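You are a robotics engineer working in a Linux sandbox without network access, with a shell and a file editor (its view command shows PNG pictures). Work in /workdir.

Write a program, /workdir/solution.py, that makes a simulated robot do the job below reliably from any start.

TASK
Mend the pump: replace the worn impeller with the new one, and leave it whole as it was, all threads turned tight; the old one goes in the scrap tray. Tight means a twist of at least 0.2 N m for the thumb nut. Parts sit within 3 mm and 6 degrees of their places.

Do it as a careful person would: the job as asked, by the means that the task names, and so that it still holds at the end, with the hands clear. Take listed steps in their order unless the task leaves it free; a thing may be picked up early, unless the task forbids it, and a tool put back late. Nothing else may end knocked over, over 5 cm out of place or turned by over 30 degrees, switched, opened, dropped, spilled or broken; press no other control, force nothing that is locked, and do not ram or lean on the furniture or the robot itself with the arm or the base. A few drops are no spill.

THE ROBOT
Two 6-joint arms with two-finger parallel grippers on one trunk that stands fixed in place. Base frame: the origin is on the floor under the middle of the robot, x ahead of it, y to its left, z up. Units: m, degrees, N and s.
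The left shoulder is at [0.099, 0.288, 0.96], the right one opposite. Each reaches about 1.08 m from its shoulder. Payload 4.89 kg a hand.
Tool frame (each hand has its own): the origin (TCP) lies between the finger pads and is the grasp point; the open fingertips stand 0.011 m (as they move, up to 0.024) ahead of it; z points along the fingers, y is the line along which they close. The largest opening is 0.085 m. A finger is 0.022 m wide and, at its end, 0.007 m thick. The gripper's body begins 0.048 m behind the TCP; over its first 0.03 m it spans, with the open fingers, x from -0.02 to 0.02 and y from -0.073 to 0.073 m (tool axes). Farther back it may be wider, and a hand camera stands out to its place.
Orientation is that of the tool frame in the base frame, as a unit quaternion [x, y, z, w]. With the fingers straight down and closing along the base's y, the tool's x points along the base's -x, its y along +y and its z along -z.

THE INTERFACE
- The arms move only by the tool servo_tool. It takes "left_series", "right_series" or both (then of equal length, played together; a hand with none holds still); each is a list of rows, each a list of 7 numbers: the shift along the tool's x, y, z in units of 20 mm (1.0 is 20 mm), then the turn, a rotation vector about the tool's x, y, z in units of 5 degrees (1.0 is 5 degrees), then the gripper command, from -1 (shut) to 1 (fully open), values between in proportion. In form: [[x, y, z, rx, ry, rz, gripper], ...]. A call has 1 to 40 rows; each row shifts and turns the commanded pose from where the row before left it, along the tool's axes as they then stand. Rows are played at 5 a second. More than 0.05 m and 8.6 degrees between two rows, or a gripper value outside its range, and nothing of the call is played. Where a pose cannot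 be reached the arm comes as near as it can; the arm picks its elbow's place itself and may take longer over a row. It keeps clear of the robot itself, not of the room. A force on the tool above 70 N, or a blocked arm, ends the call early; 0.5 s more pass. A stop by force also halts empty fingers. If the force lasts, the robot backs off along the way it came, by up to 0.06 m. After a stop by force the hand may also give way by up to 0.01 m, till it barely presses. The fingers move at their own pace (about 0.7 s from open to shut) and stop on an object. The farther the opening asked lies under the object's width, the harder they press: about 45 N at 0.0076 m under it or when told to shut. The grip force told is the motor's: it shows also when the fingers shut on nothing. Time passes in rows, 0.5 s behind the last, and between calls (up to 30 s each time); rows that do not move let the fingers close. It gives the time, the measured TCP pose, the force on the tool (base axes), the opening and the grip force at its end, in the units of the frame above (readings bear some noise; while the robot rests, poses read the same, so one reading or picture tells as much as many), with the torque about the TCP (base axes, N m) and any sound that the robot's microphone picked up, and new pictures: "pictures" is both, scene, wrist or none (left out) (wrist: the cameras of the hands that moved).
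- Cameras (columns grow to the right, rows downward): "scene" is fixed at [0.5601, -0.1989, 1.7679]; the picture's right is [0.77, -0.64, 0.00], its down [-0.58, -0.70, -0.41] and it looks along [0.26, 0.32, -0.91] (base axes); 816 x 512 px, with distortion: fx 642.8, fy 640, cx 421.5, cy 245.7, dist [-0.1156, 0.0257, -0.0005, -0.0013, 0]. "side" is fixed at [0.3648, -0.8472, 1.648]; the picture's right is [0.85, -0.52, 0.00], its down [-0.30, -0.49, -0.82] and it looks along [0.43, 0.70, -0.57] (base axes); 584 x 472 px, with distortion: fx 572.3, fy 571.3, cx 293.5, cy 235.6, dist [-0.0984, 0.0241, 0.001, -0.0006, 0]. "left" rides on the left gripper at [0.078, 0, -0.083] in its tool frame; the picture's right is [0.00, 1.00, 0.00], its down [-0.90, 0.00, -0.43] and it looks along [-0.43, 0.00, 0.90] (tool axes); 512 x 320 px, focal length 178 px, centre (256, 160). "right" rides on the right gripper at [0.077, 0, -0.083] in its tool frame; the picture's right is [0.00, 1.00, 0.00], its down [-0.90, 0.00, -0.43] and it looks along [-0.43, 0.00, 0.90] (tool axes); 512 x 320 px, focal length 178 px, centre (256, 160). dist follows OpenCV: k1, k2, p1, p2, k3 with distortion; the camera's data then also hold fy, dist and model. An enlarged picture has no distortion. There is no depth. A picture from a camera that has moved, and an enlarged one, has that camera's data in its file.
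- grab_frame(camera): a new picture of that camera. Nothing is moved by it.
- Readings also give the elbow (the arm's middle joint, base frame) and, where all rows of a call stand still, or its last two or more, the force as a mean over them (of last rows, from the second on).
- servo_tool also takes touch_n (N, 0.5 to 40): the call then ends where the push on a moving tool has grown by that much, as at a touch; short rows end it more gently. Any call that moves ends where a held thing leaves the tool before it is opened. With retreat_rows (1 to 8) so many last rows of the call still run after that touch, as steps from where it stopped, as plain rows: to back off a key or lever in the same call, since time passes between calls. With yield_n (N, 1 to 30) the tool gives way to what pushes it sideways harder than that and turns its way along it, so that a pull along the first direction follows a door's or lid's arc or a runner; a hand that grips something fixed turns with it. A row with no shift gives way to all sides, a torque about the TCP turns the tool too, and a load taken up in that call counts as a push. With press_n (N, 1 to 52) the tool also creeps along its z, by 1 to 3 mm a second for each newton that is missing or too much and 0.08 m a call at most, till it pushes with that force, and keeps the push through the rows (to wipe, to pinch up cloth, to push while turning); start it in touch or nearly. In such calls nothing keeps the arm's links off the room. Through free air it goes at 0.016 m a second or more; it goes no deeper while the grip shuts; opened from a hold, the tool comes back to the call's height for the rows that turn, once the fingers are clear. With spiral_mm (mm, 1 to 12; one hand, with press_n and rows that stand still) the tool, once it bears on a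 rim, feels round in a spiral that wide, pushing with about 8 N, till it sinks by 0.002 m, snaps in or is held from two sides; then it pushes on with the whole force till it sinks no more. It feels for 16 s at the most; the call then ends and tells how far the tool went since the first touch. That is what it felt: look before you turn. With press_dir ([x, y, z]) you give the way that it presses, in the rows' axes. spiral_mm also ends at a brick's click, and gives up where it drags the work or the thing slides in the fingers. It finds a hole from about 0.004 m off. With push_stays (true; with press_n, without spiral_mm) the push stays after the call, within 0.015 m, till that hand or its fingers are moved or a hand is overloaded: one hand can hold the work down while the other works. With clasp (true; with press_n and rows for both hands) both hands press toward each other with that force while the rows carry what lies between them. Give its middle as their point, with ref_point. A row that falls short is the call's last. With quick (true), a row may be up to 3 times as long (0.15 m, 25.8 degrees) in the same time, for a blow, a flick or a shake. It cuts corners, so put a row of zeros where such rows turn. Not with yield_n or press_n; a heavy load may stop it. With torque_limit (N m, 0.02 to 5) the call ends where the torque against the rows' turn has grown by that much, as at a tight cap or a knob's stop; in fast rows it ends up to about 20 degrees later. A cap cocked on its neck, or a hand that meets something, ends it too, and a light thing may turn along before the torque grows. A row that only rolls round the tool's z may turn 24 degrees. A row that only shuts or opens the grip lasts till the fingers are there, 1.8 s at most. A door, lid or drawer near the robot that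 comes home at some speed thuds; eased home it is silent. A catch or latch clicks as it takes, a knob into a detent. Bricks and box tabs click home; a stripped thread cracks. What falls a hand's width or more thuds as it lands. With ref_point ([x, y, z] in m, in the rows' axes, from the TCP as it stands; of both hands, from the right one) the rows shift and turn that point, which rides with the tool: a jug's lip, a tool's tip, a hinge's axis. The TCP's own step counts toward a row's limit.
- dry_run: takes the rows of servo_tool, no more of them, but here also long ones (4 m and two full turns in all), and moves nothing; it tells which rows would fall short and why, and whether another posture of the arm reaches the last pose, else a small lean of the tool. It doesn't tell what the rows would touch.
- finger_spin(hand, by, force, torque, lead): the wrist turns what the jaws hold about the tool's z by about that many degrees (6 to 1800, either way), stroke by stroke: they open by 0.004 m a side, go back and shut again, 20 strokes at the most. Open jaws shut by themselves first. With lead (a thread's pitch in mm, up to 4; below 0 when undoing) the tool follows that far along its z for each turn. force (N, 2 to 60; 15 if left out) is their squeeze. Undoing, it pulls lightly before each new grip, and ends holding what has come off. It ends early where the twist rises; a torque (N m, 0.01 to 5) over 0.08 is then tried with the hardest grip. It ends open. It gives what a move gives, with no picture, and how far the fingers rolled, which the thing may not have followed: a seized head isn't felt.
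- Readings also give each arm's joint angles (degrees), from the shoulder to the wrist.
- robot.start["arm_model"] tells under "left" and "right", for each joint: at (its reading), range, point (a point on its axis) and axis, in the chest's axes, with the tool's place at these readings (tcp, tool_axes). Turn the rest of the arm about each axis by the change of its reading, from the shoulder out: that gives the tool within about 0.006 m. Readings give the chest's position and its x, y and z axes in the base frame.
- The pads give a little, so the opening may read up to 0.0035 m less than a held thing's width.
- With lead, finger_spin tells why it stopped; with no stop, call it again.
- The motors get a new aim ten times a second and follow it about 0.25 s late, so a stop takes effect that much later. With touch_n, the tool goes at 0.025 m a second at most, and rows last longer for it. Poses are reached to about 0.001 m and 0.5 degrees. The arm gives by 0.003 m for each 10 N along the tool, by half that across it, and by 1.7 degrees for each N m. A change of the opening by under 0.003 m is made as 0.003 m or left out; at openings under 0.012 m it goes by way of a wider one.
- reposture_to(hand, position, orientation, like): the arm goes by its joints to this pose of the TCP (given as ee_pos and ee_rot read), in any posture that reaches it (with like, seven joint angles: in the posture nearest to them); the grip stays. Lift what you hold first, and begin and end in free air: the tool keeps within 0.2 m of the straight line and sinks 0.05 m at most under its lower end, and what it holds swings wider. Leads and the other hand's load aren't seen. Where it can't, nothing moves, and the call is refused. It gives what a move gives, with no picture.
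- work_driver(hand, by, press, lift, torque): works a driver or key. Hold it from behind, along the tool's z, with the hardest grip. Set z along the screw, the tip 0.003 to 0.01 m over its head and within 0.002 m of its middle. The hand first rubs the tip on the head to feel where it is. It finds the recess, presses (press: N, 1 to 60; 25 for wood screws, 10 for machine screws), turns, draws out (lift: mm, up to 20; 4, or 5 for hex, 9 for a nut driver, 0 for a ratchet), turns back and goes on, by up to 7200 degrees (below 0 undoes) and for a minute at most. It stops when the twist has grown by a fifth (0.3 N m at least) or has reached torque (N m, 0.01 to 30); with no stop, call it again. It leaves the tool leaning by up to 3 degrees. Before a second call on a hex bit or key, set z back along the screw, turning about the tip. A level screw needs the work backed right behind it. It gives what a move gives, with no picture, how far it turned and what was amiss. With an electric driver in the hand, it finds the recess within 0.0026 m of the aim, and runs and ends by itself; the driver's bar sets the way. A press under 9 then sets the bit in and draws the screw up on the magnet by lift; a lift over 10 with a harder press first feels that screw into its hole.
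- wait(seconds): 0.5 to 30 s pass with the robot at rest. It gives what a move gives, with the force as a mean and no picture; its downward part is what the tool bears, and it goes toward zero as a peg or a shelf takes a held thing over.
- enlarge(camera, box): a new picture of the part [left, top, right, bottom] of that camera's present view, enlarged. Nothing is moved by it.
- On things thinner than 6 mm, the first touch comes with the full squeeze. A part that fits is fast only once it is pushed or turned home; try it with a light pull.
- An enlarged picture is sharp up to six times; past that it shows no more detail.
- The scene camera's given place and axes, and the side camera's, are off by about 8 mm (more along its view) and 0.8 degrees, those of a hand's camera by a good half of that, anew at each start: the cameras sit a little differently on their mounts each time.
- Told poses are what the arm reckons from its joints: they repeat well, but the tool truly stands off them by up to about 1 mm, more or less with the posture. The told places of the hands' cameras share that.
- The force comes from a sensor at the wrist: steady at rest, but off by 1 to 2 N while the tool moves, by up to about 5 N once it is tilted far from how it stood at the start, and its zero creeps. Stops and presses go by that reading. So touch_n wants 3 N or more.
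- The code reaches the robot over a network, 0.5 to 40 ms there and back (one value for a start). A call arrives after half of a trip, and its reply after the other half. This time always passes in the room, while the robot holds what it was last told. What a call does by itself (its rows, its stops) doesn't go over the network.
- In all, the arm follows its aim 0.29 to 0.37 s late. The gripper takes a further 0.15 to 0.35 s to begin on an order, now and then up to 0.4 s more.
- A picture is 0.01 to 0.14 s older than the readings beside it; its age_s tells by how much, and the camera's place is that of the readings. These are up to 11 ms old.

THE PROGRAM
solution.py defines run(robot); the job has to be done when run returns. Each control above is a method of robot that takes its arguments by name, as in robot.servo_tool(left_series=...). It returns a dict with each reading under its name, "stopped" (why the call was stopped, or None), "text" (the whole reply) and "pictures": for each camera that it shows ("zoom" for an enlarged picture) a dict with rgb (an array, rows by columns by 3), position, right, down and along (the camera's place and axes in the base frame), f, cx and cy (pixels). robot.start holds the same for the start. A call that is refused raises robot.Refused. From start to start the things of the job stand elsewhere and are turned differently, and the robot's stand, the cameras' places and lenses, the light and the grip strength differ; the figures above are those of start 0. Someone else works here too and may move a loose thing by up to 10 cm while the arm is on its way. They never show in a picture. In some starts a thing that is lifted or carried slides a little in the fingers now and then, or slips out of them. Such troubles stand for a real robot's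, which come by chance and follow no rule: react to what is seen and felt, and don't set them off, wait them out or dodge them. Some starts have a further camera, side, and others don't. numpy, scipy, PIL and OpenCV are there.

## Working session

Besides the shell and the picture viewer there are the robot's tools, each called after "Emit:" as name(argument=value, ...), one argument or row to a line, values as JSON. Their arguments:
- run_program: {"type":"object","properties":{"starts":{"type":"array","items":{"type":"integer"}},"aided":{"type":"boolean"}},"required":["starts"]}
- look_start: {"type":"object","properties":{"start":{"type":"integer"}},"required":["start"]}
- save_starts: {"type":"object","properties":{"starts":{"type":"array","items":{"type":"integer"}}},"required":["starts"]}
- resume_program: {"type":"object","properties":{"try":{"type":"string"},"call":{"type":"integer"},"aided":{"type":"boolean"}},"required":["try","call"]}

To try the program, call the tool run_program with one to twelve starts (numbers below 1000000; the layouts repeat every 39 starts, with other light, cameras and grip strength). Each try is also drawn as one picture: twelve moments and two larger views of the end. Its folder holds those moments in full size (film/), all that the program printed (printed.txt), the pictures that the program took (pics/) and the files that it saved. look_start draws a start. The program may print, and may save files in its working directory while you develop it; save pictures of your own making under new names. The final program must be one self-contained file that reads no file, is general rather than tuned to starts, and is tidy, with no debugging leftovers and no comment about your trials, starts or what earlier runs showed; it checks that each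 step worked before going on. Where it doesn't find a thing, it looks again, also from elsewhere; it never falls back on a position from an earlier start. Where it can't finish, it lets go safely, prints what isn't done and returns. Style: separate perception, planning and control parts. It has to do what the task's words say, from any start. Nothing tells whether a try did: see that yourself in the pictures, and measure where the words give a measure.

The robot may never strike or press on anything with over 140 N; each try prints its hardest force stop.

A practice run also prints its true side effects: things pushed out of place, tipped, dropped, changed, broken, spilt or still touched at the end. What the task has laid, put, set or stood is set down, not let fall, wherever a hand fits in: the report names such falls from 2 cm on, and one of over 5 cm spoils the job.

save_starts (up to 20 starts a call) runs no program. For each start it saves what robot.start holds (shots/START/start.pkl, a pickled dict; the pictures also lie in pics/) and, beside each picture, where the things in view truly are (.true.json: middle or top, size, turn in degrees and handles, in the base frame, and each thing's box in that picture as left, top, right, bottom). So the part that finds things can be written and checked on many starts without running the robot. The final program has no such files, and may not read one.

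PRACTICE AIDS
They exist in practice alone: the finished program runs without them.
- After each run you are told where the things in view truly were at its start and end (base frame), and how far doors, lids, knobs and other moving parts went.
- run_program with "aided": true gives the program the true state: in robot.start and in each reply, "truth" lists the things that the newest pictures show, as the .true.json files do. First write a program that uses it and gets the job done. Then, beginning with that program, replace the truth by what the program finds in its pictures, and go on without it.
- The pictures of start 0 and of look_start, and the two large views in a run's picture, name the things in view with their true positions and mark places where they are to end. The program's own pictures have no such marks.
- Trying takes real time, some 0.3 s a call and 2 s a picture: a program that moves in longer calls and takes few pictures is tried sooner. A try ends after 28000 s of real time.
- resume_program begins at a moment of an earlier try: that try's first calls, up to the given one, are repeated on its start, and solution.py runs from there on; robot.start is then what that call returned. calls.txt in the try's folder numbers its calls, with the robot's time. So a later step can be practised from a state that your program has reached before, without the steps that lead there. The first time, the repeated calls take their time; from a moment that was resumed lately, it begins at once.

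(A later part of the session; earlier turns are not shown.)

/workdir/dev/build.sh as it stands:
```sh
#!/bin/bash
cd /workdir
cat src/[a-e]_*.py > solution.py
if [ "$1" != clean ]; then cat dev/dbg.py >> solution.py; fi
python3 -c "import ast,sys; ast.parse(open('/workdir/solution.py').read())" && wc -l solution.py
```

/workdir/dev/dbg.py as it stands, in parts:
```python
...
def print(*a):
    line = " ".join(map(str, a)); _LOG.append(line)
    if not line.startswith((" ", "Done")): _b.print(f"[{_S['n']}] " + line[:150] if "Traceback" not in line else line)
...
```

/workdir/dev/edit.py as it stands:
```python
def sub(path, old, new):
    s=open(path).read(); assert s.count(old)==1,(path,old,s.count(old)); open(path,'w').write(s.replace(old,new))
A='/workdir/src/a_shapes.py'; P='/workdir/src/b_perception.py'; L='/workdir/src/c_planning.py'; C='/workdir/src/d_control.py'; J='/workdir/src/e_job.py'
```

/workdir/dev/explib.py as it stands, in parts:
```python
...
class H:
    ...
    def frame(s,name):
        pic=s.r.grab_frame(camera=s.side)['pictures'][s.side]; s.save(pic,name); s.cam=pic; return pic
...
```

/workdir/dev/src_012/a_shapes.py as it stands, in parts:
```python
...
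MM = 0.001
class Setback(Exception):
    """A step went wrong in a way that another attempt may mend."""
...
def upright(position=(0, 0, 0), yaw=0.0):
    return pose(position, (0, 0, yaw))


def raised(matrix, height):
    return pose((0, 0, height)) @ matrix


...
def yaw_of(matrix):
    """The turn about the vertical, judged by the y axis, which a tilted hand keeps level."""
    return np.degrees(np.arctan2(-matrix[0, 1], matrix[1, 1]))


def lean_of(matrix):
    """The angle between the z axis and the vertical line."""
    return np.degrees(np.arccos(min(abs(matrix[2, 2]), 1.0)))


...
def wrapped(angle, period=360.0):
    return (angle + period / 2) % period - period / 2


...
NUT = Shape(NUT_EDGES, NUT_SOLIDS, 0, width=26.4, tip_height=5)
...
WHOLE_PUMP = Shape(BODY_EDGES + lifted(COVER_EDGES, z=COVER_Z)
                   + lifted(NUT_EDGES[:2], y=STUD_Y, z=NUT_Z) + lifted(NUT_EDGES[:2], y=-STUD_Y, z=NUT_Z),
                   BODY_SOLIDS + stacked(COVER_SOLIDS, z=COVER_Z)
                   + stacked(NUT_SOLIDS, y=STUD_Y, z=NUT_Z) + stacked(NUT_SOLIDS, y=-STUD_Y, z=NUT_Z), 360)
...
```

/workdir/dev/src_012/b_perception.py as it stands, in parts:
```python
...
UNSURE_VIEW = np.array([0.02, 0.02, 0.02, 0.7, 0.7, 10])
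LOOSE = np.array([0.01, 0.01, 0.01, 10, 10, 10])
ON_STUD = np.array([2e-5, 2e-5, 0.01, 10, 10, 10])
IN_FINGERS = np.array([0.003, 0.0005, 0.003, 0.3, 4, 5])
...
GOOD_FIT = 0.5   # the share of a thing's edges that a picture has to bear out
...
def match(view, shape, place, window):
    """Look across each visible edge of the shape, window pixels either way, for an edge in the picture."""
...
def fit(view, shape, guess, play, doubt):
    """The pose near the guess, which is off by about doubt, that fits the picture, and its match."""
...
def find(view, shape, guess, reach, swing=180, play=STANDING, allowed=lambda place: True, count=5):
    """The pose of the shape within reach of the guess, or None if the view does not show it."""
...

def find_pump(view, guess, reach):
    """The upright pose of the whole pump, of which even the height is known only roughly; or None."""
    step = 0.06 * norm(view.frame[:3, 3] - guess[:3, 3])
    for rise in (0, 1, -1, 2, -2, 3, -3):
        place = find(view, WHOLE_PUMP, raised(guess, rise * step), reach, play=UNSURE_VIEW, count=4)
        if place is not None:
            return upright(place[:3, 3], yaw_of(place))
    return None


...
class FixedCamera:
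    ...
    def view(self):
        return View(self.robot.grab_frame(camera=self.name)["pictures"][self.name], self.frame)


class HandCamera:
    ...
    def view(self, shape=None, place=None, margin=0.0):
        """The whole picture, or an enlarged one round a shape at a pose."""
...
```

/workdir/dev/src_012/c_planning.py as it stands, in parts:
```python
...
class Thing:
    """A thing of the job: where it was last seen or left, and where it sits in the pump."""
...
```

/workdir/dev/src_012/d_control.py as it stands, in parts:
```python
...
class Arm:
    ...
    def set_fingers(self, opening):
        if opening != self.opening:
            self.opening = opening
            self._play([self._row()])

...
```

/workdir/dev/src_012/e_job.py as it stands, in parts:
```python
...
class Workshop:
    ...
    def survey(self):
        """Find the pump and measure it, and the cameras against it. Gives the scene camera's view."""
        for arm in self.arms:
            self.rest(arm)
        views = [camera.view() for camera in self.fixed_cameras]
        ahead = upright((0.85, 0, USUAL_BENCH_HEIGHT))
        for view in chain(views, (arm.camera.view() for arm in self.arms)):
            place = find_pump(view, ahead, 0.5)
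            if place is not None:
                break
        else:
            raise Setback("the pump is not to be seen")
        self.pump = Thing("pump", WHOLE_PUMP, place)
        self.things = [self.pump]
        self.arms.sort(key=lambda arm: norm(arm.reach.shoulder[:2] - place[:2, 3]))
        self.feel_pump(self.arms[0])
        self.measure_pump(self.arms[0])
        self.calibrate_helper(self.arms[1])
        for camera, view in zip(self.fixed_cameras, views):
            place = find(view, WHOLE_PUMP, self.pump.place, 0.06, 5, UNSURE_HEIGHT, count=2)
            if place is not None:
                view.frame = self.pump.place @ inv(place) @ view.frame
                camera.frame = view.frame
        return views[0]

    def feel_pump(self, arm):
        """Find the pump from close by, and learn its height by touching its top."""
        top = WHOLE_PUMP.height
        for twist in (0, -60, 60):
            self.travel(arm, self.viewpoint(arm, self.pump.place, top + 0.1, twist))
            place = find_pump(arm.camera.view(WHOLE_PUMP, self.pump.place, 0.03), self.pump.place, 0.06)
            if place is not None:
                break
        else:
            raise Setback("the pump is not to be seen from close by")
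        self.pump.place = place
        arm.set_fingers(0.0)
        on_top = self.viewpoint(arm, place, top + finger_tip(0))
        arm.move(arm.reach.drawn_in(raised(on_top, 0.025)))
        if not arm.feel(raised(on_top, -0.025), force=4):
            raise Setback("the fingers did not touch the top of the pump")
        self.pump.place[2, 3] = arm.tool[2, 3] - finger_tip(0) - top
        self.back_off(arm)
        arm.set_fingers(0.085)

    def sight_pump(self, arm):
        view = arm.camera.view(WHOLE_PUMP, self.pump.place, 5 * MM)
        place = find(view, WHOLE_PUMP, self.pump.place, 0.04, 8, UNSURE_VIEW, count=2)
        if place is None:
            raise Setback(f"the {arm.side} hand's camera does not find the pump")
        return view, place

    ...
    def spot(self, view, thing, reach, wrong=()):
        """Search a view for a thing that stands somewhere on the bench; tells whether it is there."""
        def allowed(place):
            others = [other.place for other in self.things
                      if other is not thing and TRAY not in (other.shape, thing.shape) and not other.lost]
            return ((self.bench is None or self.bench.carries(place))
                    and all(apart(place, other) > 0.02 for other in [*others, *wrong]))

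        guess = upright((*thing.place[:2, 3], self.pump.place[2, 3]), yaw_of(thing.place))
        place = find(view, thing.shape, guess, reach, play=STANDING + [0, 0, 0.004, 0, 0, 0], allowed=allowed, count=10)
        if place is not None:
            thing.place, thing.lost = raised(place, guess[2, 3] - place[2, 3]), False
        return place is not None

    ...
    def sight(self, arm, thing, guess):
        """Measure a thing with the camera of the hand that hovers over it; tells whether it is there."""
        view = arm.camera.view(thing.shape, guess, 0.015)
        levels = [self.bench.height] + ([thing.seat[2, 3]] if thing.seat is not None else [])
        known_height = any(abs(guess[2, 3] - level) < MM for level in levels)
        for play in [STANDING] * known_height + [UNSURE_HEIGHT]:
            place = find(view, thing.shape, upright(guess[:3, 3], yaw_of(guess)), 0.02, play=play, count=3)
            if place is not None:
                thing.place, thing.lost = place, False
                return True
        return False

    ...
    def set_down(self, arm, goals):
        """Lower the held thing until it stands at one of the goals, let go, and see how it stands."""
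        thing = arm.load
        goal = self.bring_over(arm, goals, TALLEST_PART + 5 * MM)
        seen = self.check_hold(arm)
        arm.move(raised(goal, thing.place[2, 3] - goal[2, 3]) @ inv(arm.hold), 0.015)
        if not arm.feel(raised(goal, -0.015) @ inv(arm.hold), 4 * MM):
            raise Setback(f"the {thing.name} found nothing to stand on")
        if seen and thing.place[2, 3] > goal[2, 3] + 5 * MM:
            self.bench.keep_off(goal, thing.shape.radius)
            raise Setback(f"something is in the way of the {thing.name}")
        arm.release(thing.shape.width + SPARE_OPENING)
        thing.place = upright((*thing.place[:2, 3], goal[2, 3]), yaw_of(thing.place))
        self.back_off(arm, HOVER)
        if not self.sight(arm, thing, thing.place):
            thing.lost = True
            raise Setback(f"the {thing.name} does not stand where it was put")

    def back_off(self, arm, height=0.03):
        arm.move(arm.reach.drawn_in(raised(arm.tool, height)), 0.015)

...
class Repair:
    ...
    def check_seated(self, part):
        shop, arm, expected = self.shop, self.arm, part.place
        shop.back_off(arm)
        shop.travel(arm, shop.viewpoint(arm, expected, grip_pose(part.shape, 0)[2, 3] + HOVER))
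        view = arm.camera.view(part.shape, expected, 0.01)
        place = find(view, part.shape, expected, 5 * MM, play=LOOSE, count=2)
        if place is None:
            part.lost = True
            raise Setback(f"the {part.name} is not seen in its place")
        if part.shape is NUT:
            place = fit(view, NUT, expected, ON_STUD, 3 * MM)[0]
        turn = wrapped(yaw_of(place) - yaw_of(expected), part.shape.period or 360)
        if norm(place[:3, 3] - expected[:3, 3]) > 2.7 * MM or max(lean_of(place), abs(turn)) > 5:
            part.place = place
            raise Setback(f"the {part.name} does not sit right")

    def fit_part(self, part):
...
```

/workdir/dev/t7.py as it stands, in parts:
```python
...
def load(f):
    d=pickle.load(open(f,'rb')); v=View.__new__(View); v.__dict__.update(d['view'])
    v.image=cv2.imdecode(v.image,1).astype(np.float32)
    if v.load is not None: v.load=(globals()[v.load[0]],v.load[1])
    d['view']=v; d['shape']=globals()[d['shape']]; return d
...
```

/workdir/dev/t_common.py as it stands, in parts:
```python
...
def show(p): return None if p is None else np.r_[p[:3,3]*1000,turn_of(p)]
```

```bash
cd /workdir/dev; cat > t9.py <<'EOF'
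from t7 import *
def levelled(p): return upright(p[:3,3],yaw_of(p))
def find_pump2(view, guess, reach, swing=180):
    step = 0.06 * norm(view.frame[:3, 3] - guess[:3, 3])
    for rise in (0, 1, -1, 2, -2, 3, -3):
        place = find(view, WHOLE_PUMP, raised(guess, rise * step), reach, swing, UNSURE_VIEW, count=4)
        if place is not None:
            again = find(view, WHOLE_PUMP, levelled(place), step, 3, UNSURE_VIEW, count=2)
            return rise, place, again
    return None,None,None
for f in sorted(glob.glob('/workdir/runs/012_start8/v*_find_*.pkl')):
    d=load(f)
    if 'sight_pump' not in d['stack']: continue
    v=d['view']; out=[]
    for dz in (0,0.010):
        t=time.time(); r,p,q=find_pump2(v,raised(d['guess'],dz),0.04,8)
        out.append(f"{r} {show(p)} {p is not None and round(match(v,WHOLE_PUMP,p,2.5).share,2)} -> {show(q)} {q is not None and round(match(v,WHOLE_PUMP,q,2.5).share,2)} {time.time()-t:.1f}")
    print(f[-28:-20],*out,sep='\n    ')
EOF
python3 t9.py
```

```text
v015_003
    0 [884.95 209.68 713.86  -0.03  -0.4    0.14] 0.56 -> [883.16 210.1  710.78   0.47  -0.26   0.03] 0.8 0.5
    -1 [883.17 210.1  710.78   0.47  -0.26   0.03] 0.8 -> [883.16 210.1  710.77   0.47  -0.26   0.03] 0.8 1.1
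v017_004
    -1 [882.81 207.4  711.     0.41   0.43   0.04] 0.85 -> [882.81 207.4  711.     0.41   0.43   0.04] 0.85 1.1
    -1 [882.82 207.4  711.     0.41   0.43   0.04] 0.85 -> [882.81 207.4  711.01   0.41   0.43   0.04] 0.85 1.1
v031_007
    0 [884.81 209.64 713.42   0.01  -0.45   0.17] 0.56 -> [883.1  210.   710.62   0.49  -0.26   0.05] 0.82 0.5
    -1 [883.09 210.01 710.63   0.49  -0.26   0.05] 0.82 -> [883.09 210.   710.62   0.49  -0.26   0.05] 0.82 1.0
v033_008
    -1 [882.61 207.05 711.12   0.39   0.4    0.02] 0.88 -> [882.61 207.05 711.11   0.39   0.4    0.02] 0.88 1.1
    -1 [882.61 207.05 711.11   0.38   0.4    0.03] 0.88 -> [882.61 207.05 711.11   0.38   0.4    0.02] 0.88 1.2
v047_011
    0 [884.82 209.65 714.19  -0.08  -0.38   0.16] 0.56 -> [882.96 210.1  710.85   0.46  -0.27   0.07] 0.8 0.5
    -1 [882.97 210.1  710.85   0.46  -0.27   0.08] 0.8 -> [882.97 210.1  710.86   0.46  -0.27   0.08] 0.8 1.2
v049_012
    0 [881.46 208.91 714.2    0.55   0.73   0.17] 0.51 -> [882.52 207.1  711.05   0.39   0.41   0.02] 0.87 0.5
    -1 [882.51 207.1  711.05   0.39   0.41   0.02] 0.87 -> [882.52 207.1  711.04   0.39   0.41   0.01] 0.87 1.1
v051_013
    -1 [885.6  205.79 710.84  -0.29   0.56   0.03] 0.85 -> [885.6  205.79 710.84  -0.29   0.56   0.03] 0.85 1.3
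    -1 [885.59 205.79 710.84  -0.29   0.56   0.03] 0.85 -> [885.6  205.79 710.84  -0.29   0.56   0.03] 0.85 1.2
v065_016
    0 [885.03 209.68 713.56   0.01  -0.42   0.13] 0.56 -> [883.28 210.05 710.63   0.49  -0.26   0.09] 0.78 0.6
    -1 [883.42 210.09 710.73   0.49  -0.29   0.09] 0.79 -> [883.28 210.04 710.63   0.48  -0.26   0.08] 0.78 1.3
v067_017
    0 [883.44 206.55 715.1   -0.07  -0.28  -0.03] 0.51 -> [882.59 207.23 711.13   0.41   0.42   0.02] 0.86 0.5
    -1 [882.6  207.24 711.13   0.41   0.42   0.02] 0.87 -> [882.59 207.24 711.13   0.41   0.42   0.02] 0.86 1.4
v081_020
    0 [884.71 209.79 713.83  -0.01  -0.42   0.15] 0.54 -> [882.91 210.21 710.71   0.5   -0.27   0.05] 0.81 0.5
    -1 [882.91 210.21 710.71   0.5   -0.27   0.05] 0.81 -> [882.91 210.21 710.71   0.5   -0.27   0.05] 0.81 1.1
v083_021
    0 [882.94 206.99 711.46   0.33   0.31   0.02] 0.85 -> [882.79 207.02 711.09   0.4    0.43   0.03] 0.87 0.5
    -1 [882.79 207.02 711.09   0.4    0.43   0.02] 0.87 -> [882.79 207.02 711.09   0.4    0.43   0.03] 0.87 1.0
v085_022
    -1 [885.57 205.68 710.7   -0.31   0.54   0.03] 0.88 -> [885.57 205.68 710.7   -0.31   0.55   0.03] 0.87 1.1
    -1 [885.57 205.68 710.7   -0.31   0.55   0.03] 0.87 -> [885.57 205.68 710.7   -0.31   0.54   0.03] 0.87 1.1
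v099_025
    0 [885.63 209.43 715.13  -0.29  -0.43   0.33] 0.54 -> [882.9  210.12 710.34   0.5   -0.29   0.05] 0.81 0.5
    -1 [882.91 210.13 710.34   0.5   -0.29   0.05] 0.81 -> [882.91 210.13 710.34   0.5   -0.29   0.05] 0.81 1.0
v101_026
    -1 [882.57 206.89 711.1    0.41   0.41   0.04] 0.87 -> [882.57 206.89 711.1    0.41   0.41   0.04] 0.87 1.0
    -1 [882.57 206.89 711.1    0.41   0.41   0.04] 0.87 -> [882.57 206.88 711.1    0.41   0.41   0.04] 0.87 0.9
v115_029
    -1 [883.04 210.33 710.64   0.51  -0.25   0.05] 0.82 -> [883.04 210.33 710.64   0.51  -0.25   0.05] 0.82 1.0
    -1 [883.04 210.33 710.64   0.51  -0.26   0.05] 0.82 -> [883.04 210.33 710.64   0.51  -0.25   0.05] 0.82 1.0
v129_032
    0 [884.79 209.5  713.91  -0.04  -0.38   0.18] 0.53 -> [882.92 209.96 710.55   0.52  -0.29   0.07] 0.81 0.5
    -1 [882.91 209.96 710.56   0.51  -0.28   0.06] 0.82 -> [882.92 209.96 710.55   0.51  -0.29   0.07] 0.82 1.0
v131_033
    -1 [882.57 207.01 710.95   0.38   0.41   0.03] 0.86 -> [882.57 207.01 710.95   0.38   0.41   0.03] 0.86 1.0
    -1 [882.58 207.01 710.95   0.38   0.41   0.03] 0.86 -> [882.57 207.01 710.95   0.38   0.41   0.03] 0.86 0.9
v133_034
    -1 [885.77 205.72 711.03  -0.31   0.58   0.04] 0.87 -> [885.76 205.72 711.03  -0.31   0.58   0.04] 0.87 1.1
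    -1 [885.77 205.72 711.04  -0.31   0.58   0.04] 0.87 -> [885.76 205.72 711.04  -0.31   0.58   0.05] 0.87 1.0
```

```bash
cd /workdir/dev; cat > e8.py <<'EOF'
from edit import *
sub(A,'''def raised(matrix, height):''','''def levelled(matrix, height=None):
    """The upright pose with the same yaw and position, or at another height."""
    return upright((*matrix[:2, 3], matrix[2, 3] if height is None else height), yaw_of(matrix))


def raised(matrix, height):''')
sub(P,'''def find_pump(view, guess, reach):
    """The upright pose of the whole pump, of which even the height is known only roughly; or None."""
    step = 0.06 * norm(view.frame[:3, 3] - guess[:3, 3])
    for rise in (0, 1, -1, 2, -2, 3, -3):
        place = find(view, WHOLE_PUMP, raised(guess, rise * step), reach, play=UNSURE_VIEW, count=4)
        if place is not None:
            return upright(place[:3, 3], yaw_of(place))
    return None
''','''def find_pump(view, guess, reach, swing=180):
    """The pose of the whole pump in a view whose own pose is known only roughly; or None."""
    step = 0.06 * norm(view.frame[:3, 3] - guess[:3, 3])
    for rise in (0, 1, -1, 2, -2, 3, -3):
        place = find(view, WHOLE_PUMP, raised(guess, rise * step), reach, swing, UNSURE_VIEW, count=4)
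        if place is not None:
            return find(view, WHOLE_PUMP, levelled(place), step, 3, UNSURE_VIEW, count=2)
    return None
''')
sub(J,'''        self.pump = Thing("pump", WHOLE_PUMP, place)''','''        self.pump = Thing("pump", WHOLE_PUMP, levelled(place))''')
sub(J,'''        self.pump.place = place
        arm.set_fingers(0.0)''','''        self.pump.place = levelled(place)
        arm.set_fingers(0.0)''')
sub(J,'''        place = find(view, WHOLE_PUMP, self.pump.place, 0.04, 8, UNSURE_VIEW, count=2)
''','''        place = find_pump(view, self.pump.place, 0.04, 8)
''')
sub(J,'''        guess = upright((*thing.place[:2, 3], self.pump.place[2, 3]), yaw_of(thing.place))
''','''        guess = levelled(thing.place, self.pump.place[2, 3])
''')
sub(J,'''find(view, thing.shape, upright(guess[:3, 3], yaw_of(guess)), 0.02''','''find(view, thing.shape, levelled(guess), 0.02''')
sub(J,'''        thing.place = upright((*thing.place[:2, 3], goal[2, 3]), yaw_of(thing.place))
''','''        thing.place = levelled(thing.place, goal[2, 3])
''')
sub(J,'''        shop, arm, expected = self.shop, self.arm, part.place
        shop.back_off(arm)''','''        def sits_right(place):
            turn = wrapped(yaw_of(place) - yaw_of(expected), part.shape.period) if part.shape.period else 0
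            return norm(place[:3, 3] - expected[:3, 3]) < 2.7 * MM and max(lean_of(place), abs(turn)) < 5

        shop, arm, expected = self.shop, self.arm, part.place
        shop.back_off(arm)''')
sub(J,'''        if part.shape is NUT:
            place = fit(view, NUT, expected, ON_STUD, 3 * MM)[0]
        turn = wrapped(yaw_of(place) - yaw_of(expected), part.shape.period or 360)
        if norm(place[:3, 3] - expected[:3, 3]) > 2.7 * MM or max(lean_of(place), abs(turn)) > 5:
            part.place = place
            raise Setback(f"the {part.name} does not sit right")
''','''        centred, found = fit(view, part.shape, upright(expected[:3, 3], yaw_of(place)), CENTRED, 3 * MM)
        if not sits_right(place) and not (found.share > GOOD_FIT and sits_right(centred)):
            part.place = place
            raise Setback(f"the {part.name} does not sit right")
''')
sub(P,'ON_STUD = ','CENTRED = ')
EOF
python3 e8.py; cd ..; grep -n "sit right\|check_seated" runs/012_start19/printed.txt | head; cat > dev/t10.py <<'EOF'
from t7 import *
for f in sorted(glob.glob('/workdir/runs/01[12]_*/v*_find_*.pkl')):
    d=pickle.load(open(f,'rb'))
    if 'check_seated' not in d['stack'] or d['shape']!='NUT': continue
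    d=load(f); v,sh,g,p=d['view'],d['shape'],d['guess'],d['result']
    c,m=fit(v,sh,upright(g[:3,3],yaw_of(p)),CENTRED,3*MM)
    print(f[14:25],(p-g)[:3,3]*1000,round(lean_of(p),1),round(match(v,sh,p,2.5).share,2),'|',round((c-g)[2,3]*1000,1),round(lean_of(c),1),round(m.share,2))
EOF
cd dev; python3 t10.py | awk 'NR%3==0'
```

```text
376:  #219 t419 l 3r  p[884.7 260.  847.2] yaw-0.7 lean0.1 j7 1 gap34.3 F[ 0.   0.2 -0.5] Tz-0.010 fit_part>check_seated>back_off>move
378:  #220 t420 l 2r  p[884.8 260.2 877.2] yaw-1.7 lean0.1 j7 0 gap34.3 F[ 0.4 -0.2 -0.3] Tz0.000 fit_part>check_seated>travel>move
380:  #221 enlarge {'camera': 'left', 'box': [207, 120, 310, 184]} fit_part>check_seated>view
383:Setback: the new impeller does not sit right.
417:  #242 t451 l 3r  p[885.3 260.2 848.6] yaw0.0 lean1.0 j7 2 gap34.3 F[ 0.1  0.  -0.6] Tz-0.010 fit_part>check_seated>back_off>move
419:  #243 t452 l 2r  p[884.8 260.5 877.4] yaw-1.5 lean0.0 j7 0 gap34.3 F[ 0.  -0.3 -0.1] Tz-0.010 fit_part>check_seated>travel>move
421:  #244 enlarge {'camera': 'left', 'box': [207, 119, 310, 184]} fit_part>check_seated>view
424:Setback: the new impeller does not sit right.
457:  #264 t482 l 3r  p[889.  261.3 846.1] yaw7.3 lean1.8 j7 9 gap34.3 F[-0.3 -0.2 -0.4] Tz0.010 fit_part>check_seated>back_off>move
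459:  #265 t483 l 3r  p[884.9 260.4 877. ] yaw-1.8 lean0.2 j7 0 gap34.3 F[ 0.1 -0.7 -0.3] Tz0.000 fit_part>check_seated>travel>move
011_start13 [-1.44  0.6   2.29] 2.2 0.89 | 0.2 0.1 0.83
011_start3/ [-1.85 -0.2   3.32] 1.6 0.88 | 0.9 0.8 0.82
011_start5/ [-2.23  0.93  3.89] 1.5 0.88 | -0.9 0.5 0.77
011_start5/ [-0.86 -0.36  0.12] 1.4 0.85 | -0.9 0.5 0.82
011_start9/ [-1.5   0.12  1.9 ] 2.0 0.92 | -0.1 0.4 0.88
012_start10 [-1.18  0.35  2.12] 1.6 0.89 | 0.6 0.1 0.85
012_start11 [-0.32  0.06  0.23] 0.5 0.92 | 0.4 1.5 0.91
012_start11 [-0.39 -0.33  0.22] 0.7 0.89 | -0.2 0.6 0.88
012_start12 [-1.08  0.09  1.73] 1.7 0.91 | 0.3 0.7 0.86
012_start15 [-1.62  0.27  1.9 ] 1.4 0.92 | 0.7 3.2 0.77
012_start15 [-1.23 -0.45  1.32] 1.5 0.91 | 0.1 1.5 0.85
012_start17 [-1.35  0.08  1.63] 2.3 0.92 | -0.2 0.7 0.83
012_start19 [-0.91 -0.29  2.13] 0.8 0.89 | 0.8 0.5 0.83
012_start2/ [-1.67  0.01  1.55] 1.4 0.91 | -0.6 0.6 0.89
012_start2/ [-0.58 -0.04  0.31] 0.4 0.95 | -0.5 0.4 0.89
012_start4/ [-1.15 -0.16  1.91] 1.5 0.95 | 0.3 0.5 0.88
012_start6/ [-0.67  0.59  1.35] 1.4 0.94 | 0.3 0.3 0.79
012_start7/ [-0.8   0.    0.56] 1.0 0.87 | -0.5 0.4 0.79
012_start7/ [-1.    0.1   0.97] 1.3 0.88 | -0.4 0.6 0.82
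```

```bash
cd /workdir; dev/build.sh
```

```text
1508 solution.py
```

Emit:
run_program(
  starts=[8,39,44,49,54,79,84,89,94,57,55,40],
  aided=true,
)

```text
start 8: the program ran to its end; ended at 836 s after 425 calls; force stops 0; side effects: none; picture: runs/013_start8/film.png
truly, at the start (base frame, m): new impeller middle [0.897, 0.068, 0.739], turned -133.0 degrees; pump cover middle [0.879, 0.21, 0.821], turned -90.0 degrees; thumb nut middle [0.885, 0.27, 0.809], turned -90.0 degrees; thumb nut middle [0.885, 0.15, 0.809], turned -90.0 degrees; scrap tray top [0.905, -0.23, 0.729], turned -90.0 degrees
truly, at the end (base frame, m): new impeller middle [0.885, 0.209, 0.791], turned -90.0 degrees; pump cover middle [0.879, 0.21, 0.821], turned -90.0 degrees; thumb nut middle [0.885, 0.27, 0.81], turned 5.0 degrees; thumb nut middle [0.885, 0.15, 0.809], turned 157.0 degrees; worn impeller middle [0.905, -0.23, 0.743], turned 180.0 degrees; scrap tray top [0.905, -0.23, 0.729], turned -90.0 degrees
[68] Setback: the first nut slipped out of the fingers.
[70] Looking for the first nut.
[425] sim 835.6 real 1297 calls 425

start 39: the program ran to its end; ended at 782 s after 407 calls; force stops 0; side effects: none; picture: runs/013_start39/film.png
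truly, at the start (base frame, m): new impeller middle [0.679, 0.171, 0.739], turned 104.0 degrees; pump cover middle [0.829, 0.16, 0.821], turned -90.0 degrees; thumb nut middle [0.835, 0.22, 0.809], turned -90.0 degrees; thumb nut middle [0.835, 0.1, 0.809], turned -90.0 degrees; scrap tray top [0.873, -0.06, 0.729], turned -120.0 degrees
truly, at the end (base frame, m): new impeller middle [0.835, 0.16, 0.791], turned 90.0 degrees; pump cover middle [0.829, 0.16, 0.821], turned -90.0 degrees; thumb nut middle [0.835, 0.22, 0.81], turned -15.0 degrees; thumb nut middle [0.835, 0.1, 0.809], turned 169.0 degrees; worn impeller middle [0.872, -0.059, 0.743], turned -165.0 degrees; scrap tray top [0.873, -0.06, 0.729], turned -121.0 degrees
[407] sim 782.0 real 1198 calls 407

start 44: the program ran to its end; ended at 813 s after 434 calls; force stops 0; side effects: none; picture: runs/013_start44/film.png
truly, at the start (base frame, m): new impeller middle [0.792, 0.242, 0.739], turned 39.0 degrees; pump cover middle [0.829, 0.11, 0.821], turned -90.0 degrees; thumb nut middle [0.835, 0.17, 0.809], turned -90.0 degrees; thumb nut middle [0.835, 0.05, 0.809], turned -90.0 degrees; scrap tray top [0.884, -0.11, 0.729], turned -40.0 degrees
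truly, at the end (base frame, m): new impeller middle [0.835, 0.11, 0.791], turned 91.0 degrees; pump cover middle [0.829, 0.11, 0.821], turned -90.0 degrees; thumb nut middle [0.835, 0.17, 0.81], turned -4.0 degrees; thumb nut middle [0.835, 0.05, 0.809], turned 164.0 degrees; worn impeller middle [0.883, -0.11, 0.743], turned -165.0 degrees; scrap tray top [0.884, -0.11, 0.729], turned -40.0 degrees
[117] Setback: the second nut slipped out of the fingers.
[119] Looking for the second nut.
[327] Setback: the second nut slipped out of the fingers.
[329] Looking for the second nut.
[434] sim 812.6 real 1253 calls 434

start 49: the program ran to its end; ended at 805 s after 425 calls; force stops 0; side effects: none; picture: runs/013_start49/film.png
truly, at the start (base frame, m): new impeller middle [0.888, -0.019, 0.739], turned 14.0 degrees; pump cover middle [0.879, 0.11, 0.821], turned -90.0 degrees; thumb nut middle [0.885, 0.17, 0.809], turned -90.0 degrees; thumb nut middle [0.885, 0.05, 0.809], turned -90.0 degrees; scrap tray top [0.803, -0.24, 0.729], turned -107.0 degrees; scrap tray middle [0.803, -0.24, 0.737], turned -107.0 degrees
truly, at the end (base frame, m): new impeller middle [0.885, 0.11, 0.791], turned -90.0 degrees; pump cover middle [0.879, 0.109, 0.821], turned -90.0 degrees; thumb nut middle [0.885, 0.17, 0.81], turned -35.0 degrees; thumb nut middle [0.885, 0.05, 0.809], turned 177.0 degrees; worn impeller middle [0.802, -0.24, 0.743], turned -90.0 degrees; scrap tray top [0.803, -0.24, 0.729], turned -107.0 degrees
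[425] sim 805.3 real 1251 calls 425

start 54: the program ran to its end; ended at 838 s after 468 calls; force stops 0; side effects: none; picture: runs/013_start54/film.png
truly, at the start (base frame, m): new impeller middle [0.827, -0.163, 0.739], turned -77.0 degrees; pump cover middle [0.829, 0.11, 0.821], turned -90.0 degrees; thumb nut middle [0.835, 0.17, 0.809], turned -90.0 degrees; thumb nut middle [0.835, 0.05, 0.809], turned -90.0 degrees; scrap tray top [0.855, -0.33, 0.729], turned -90.0 degrees
truly, at the end (base frame, m): new impeller middle [0.835, 0.11, 0.791], turned -90.0 degrees; inlet plate middle [0.835, 0.11, 0.799], turned -90.0 degrees; pump cover middle [0.829, 0.109, 0.821], turned -90.0 degrees; thumb nut middle [0.835, 0.17, 0.81], turned -46.0 degrees; thumb nut middle [0.835, 0.05, 0.809], turned 177.0 degrees; worn impeller middle [0.855, -0.33, 0.743], turned 180.0 degrees; scrap tray top [0.855, -0.33, 0.729], turned -90.0 degrees
[330] Setback: the second nut slipped out of the fingers.
[332] Looking for the second nut.
[468] sim 837.6 real 1310 calls 468

start 79: the program ran to its end; ended at 340 s after 155 calls; force stops 0; side effects: pump cover is still touched; picture: runs/013_start79/film.png
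truly, at the start (base frame, m): new impeller middle [0.673, -0.09, 0.739], turned -26.0 degrees; pump cover middle [0.829, 0.06, 0.821], turned -90.0 degrees; thumb nut middle [0.835, 0.12, 0.809], turned -90.0 degrees; thumb nut middle [0.835, 0.0, 0.809], turned -90.0 degrees; scrap tray top [0.855, -0.158, 0.729], turned 157.0 degrees
truly, at the end (base frame, m): new impeller middle [0.673, -0.09, 0.739], turned -26.0 degrees; pump cover middle [0.92, 0.408, 0.819], turned -75.0 degrees; thumb nut middle [0.696, 0.22, 0.733], turned -54.0 degrees; thumb nut middle [0.696, 0.3, 0.733], turned -46.0 degrees; worn impeller middle [0.835, 0.06, 0.791], turned -90.0 degrees; scrap tray top [0.855, -0.158, 0.729], turned 157.0 degrees; hose clamps box middle [1.205, 0.35, 0.75], turned -78.0 degrees
[141] Setback: something is in the way of the cover.
[147] Setback: something is in the way of the cover.
[153] Setback: something is in the way of the cover.
[154] Giving up, as there is no free place on the bench. Not done: take off the cover; take off the inlet plate; put the worn impeller in the scrap tray; fi
[155] The hand could not be taken away, as there is no free place on the bench.
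[155] sim 340.2 real 572 calls 155

start 84: the program ran to its end; ended at 780 s after 415 calls; force stops 0; side effects: none; picture: runs/013_start84/film.png
truly, at the start (base frame, m): new impeller middle [0.833, -0.07, 0.739], turned 75.0 degrees; pump cover middle [0.829, 0.11, 0.821], turned -90.0 degrees; thumb nut middle [0.835, 0.17, 0.809], turned -90.0 degrees; thumb nut middle [0.835, 0.05, 0.809], turned -90.0 degrees; scrap tray top [0.734, -0.229, 0.729], turned -105.0 degrees; scrap tray middle [0.734, -0.229, 0.737], turned -105.0 degrees
truly, at the end (base frame, m): new impeller middle [0.835, 0.11, 0.791], turned 90.0 degrees; inlet plate middle [0.836, 0.11, 0.799], turned -90.0 degrees; pump cover middle [0.829, 0.109, 0.821], turned -90.0 degrees; thumb nut middle [0.835, 0.17, 0.81], turned -15.0 degrees; thumb nut middle [0.835, 0.05, 0.809], turned 159.0 degrees; worn impeller middle [0.735, -0.229, 0.743], turned -90.0 degrees; scrap tray top [0.734, -0.229, 0.729], turned -105.0 degrees
[252] Setback: the cover slipped out of the fingers.
[254] Looking for the cover.
[415] sim 779.6 real 1193 calls 415

start 89: the program ran to its end; ended at 1185 s after 704 calls; force stops 0; side effects: none; picture: runs/013_start89/film.png
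truly, at the start (base frame, m): new impeller middle [0.791, -0.089, 0.739], turned 57.0 degrees; inlet plate middle [0.885, 0.11, 0.799], turned -90.0 degrees; pump cover middle [0.879, 0.11, 0.821], turned -90.0 degrees; thumb nut middle [0.885, 0.17, 0.809], turned -90.0 degrees; thumb nut middle [0.885, 0.05, 0.809], turned -90.0 degrees; scrap tray top [0.905, -0.33, 0.729], turned -90.0 degrees
truly, at the end (base frame, m): new impeller middle [0.885, 0.11, 0.791], turned 90.0 degrees; inlet plate middle [0.885, 0.11, 0.799], turned -90.0 degrees; pump cover middle [0.879, 0.109, 0.821], turned -90.0 degrees; thumb nut middle [0.885, 0.17, 0.81], turned -60.0 degrees; thumb nut middle [0.885, 0.05, 0.809], turned -180.0 degrees; worn impeller middle [0.905, -0.333, 0.743], turned 180.0 degrees; scrap tray top [0.905, -0.33, 0.729], turned -90.0 degrees
[261] Setback: the cover slipped out of the fingers.
[263] Looking for the cover.
[439] Setback: the second nut does not get tight.
[485] Setback: the second nut does not get tight.
[531] Setback: the second nut does not get tight.
[578] Setback: the second nut does not get tight.
[624] Setback: the second nut does not get tight.
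[670] Setback: the second nut does not get tight.
[704] sim 1185.3 real 1836 calls 704

start 94: the program ran to its end; ended at 799 s after 410 calls; force stops 0; side effects: none; picture: runs/013_start94/film.png
truly, at the start (base frame, m): new impeller middle [0.852, 0.006, 0.739], turned -39.0 degrees; pump cover middle [0.829, 0.16, 0.821], turned -90.0 degrees; thumb nut middle [0.835, 0.22, 0.809], turned -90.0 degrees; thumb nut middle [0.835, 0.1, 0.809], turned -90.0 degrees; scrap tray top [0.855, -0.28, 0.729], turned -90.0 degrees
truly, at the end (base frame, m): new impeller middle [0.835, 0.16, 0.791], turned 0.0 degrees; pump cover middle [0.829, 0.159, 0.821], turned -90.0 degrees; thumb nut middle [0.835, 0.22, 0.81], turned -18.0 degrees; thumb nut middle [0.835, 0.1, 0.809], turned 166.0 degrees; worn impeller middle [0.853, -0.281, 0.743], turned -90.0 degrees; scrap tray top [0.855, -0.28, 0.729], turned -90.0 degrees
[410] sim 798.9 real 1281 calls 410

start 57: the program ran to its end; ended at 1650 s after 768 calls; force stops 0; side effects: none; picture: runs/013_start57/film.png
truly, at the start (base frame, m): new impeller middle [0.678, -0.129, 0.739], turned -117.0 degrees; pump cover middle [0.829, 0.16, 0.821], turned -90.0 degrees; thumb nut middle [0.835, 0.22, 0.809], turned -90.0 degrees; thumb nut middle [0.835, 0.1, 0.809], turned -90.0 degrees; scrap tray top [0.855, -0.28, 0.729], turned -90.0 degrees
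truly, at the end (base frame, m): new impeller middle [0.835, 0.16, 0.791], turned -90.0 degrees; inlet plate middle [0.835, 0.16, 0.8], turned -90.0 degrees; pump cover middle [0.829, 0.159, 0.822], turned -90.0 degrees; thumb nut middle [0.835, 0.22, 0.812], turned 111.0 degrees; thumb nut middle [0.835, 0.1, 0.809], turned 133.0 degrees; worn impeller middle [0.856, -0.28, 0.743], turned -90.0 degrees; scrap tray top [0.855, -0.28, 0.729], turned -90.0 degrees
[271] Setback: the first nut slipped out of the fingers.
[273] Looking for the first nut.
[296] Setback: the fingers did not get hold of the first nut.
[420] Setback: the first nut does not get snug.
[469] Setback: the first nut does not get snug.
[519] Setback: the first nut does not get snug.
[568] Setback: the first nut does not get snug.
[617] Setback: the first nut does not get snug.
[666] Setback: the first nut does not get snug.
[715] Setback: the first nut does not get snug.
[764] Setback: the first nut does not get snug.
[764] Giving up, as there were too many setbacks. Not done: screw down the first nut; tighten both nuts.
[768] sim 1649.9 real 2696 calls 768

start 55: the program ran to its end; ended at 712 s after 398 calls; force stops 0; side effects: none; picture: runs/013_start55/film.png
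truly, at the start (base frame, m): new impeller middle [0.852, 0.006, 0.739], turned -39.0 degrees; pump cover middle [0.829, 0.16, 0.821], turned -90.0 degrees; thumb nut middle [0.835, 0.22, 0.809], turned -90.0 degrees; thumb nut middle [0.835, 0.1, 0.809], turned -90.0 degrees; scrap tray top [0.855, -0.28, 0.729], turned -90.0 degrees
truly, at the end (base frame, m): new impeller middle [0.835, 0.159, 0.791], turned 0.0 degrees; inlet plate middle [0.835, 0.16, 0.799], turned -90.0 degrees; pump cover middle [0.829, 0.161, 0.821], turned -90.0 degrees; thumb nut middle [0.835, 0.22, 0.811], turned 59.0 degrees; thumb nut middle [0.835, 0.1, 0.81], turned 44.0 degrees; worn impeller middle [0.847, -0.283, 0.743], turned -90.0 degrees; scrap tray top [0.855, -0.28, 0.729], turned -90.0 degrees
[310] Setback: the second nut slipped out of the fingers.
[312] Looking for the second nut.
[338] Setback: the fingers did not get hold of the second nut.
[349] Setback: the second nut is not between the fingers.
[358] Setback: the second nut is not between the fingers.
[367] Setback: the second nut is not between the fingers.
[376] Setback: the second nut is not between the fingers.
[385] Setback: the second nut is not between the fingers.
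[394] Setback: the second nut is not between the fingers.
[394] Giving up, as there were too many setbacks. Not done: screw down the second nut; screw down the first nut; tighten both nuts.
[398] sim 711.8 real 1107 calls 398

start 40: the program ran to its end; ended at 717 s after 408 calls; force stops 0; side effects: none; picture: runs/013_start40/film.png
truly, at the start (base frame, m): new impeller middle [0.673, -0.09, 0.739], turned -26.0 degrees; inlet plate middle [0.835, 0.06, 0.799], turned -90.0 degrees; pump cover middle [0.829, 0.06, 0.821], turned -90.0 degrees; thumb nut middle [0.835, 0.12, 0.809], turned -90.0 degrees; thumb nut middle [0.835, 0.0, 0.809], turned -90.0 degrees; scrap tray top [0.855, -0.158, 0.729], turned 157.0 degrees; scrap tray middle [0.855, -0.158, 0.737], turned 157.0 degrees
truly, at the end (base frame, m): new impeller middle [0.835, 0.06, 0.791], turned 0.0 degrees; pump cover middle [0.829, 0.061, 0.821], turned -90.0 degrees; thumb nut middle [0.835, 0.12, 0.811], turned 61.0 degrees; thumb nut middle [0.835, 0.0, 0.81], turned -6.0 degrees; worn impeller middle [0.855, -0.158, 0.743], turned -165.0 degrees; scrap tray top [0.855, -0.158, 0.729], turned 157.0 degrees
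[117] Setback: the second nut slipped out of the fingers.
[119] Looking for the second nut.
[339] Setback: the fingers did not get hold of the second nut.
[350] Setback: the second nut is not between the fingers.
[359] Setback: the second nut is not between the fingers.
[368] Setback: the second nut is not between the fingers.
[377] Setback: the second nut is not between the fingers.
[386] Setback: the second nut is not between the fingers.
[395] Setback: the second nut is not between the fingers.
[404] Setback: the second nut is not between the fingers.
[404] Giving up, as there were too many setbacks. Not done: screw down the second nut; screw down the first nut; tighten both nuts.
[408] sim 717.0 real 1077 calls 408
```

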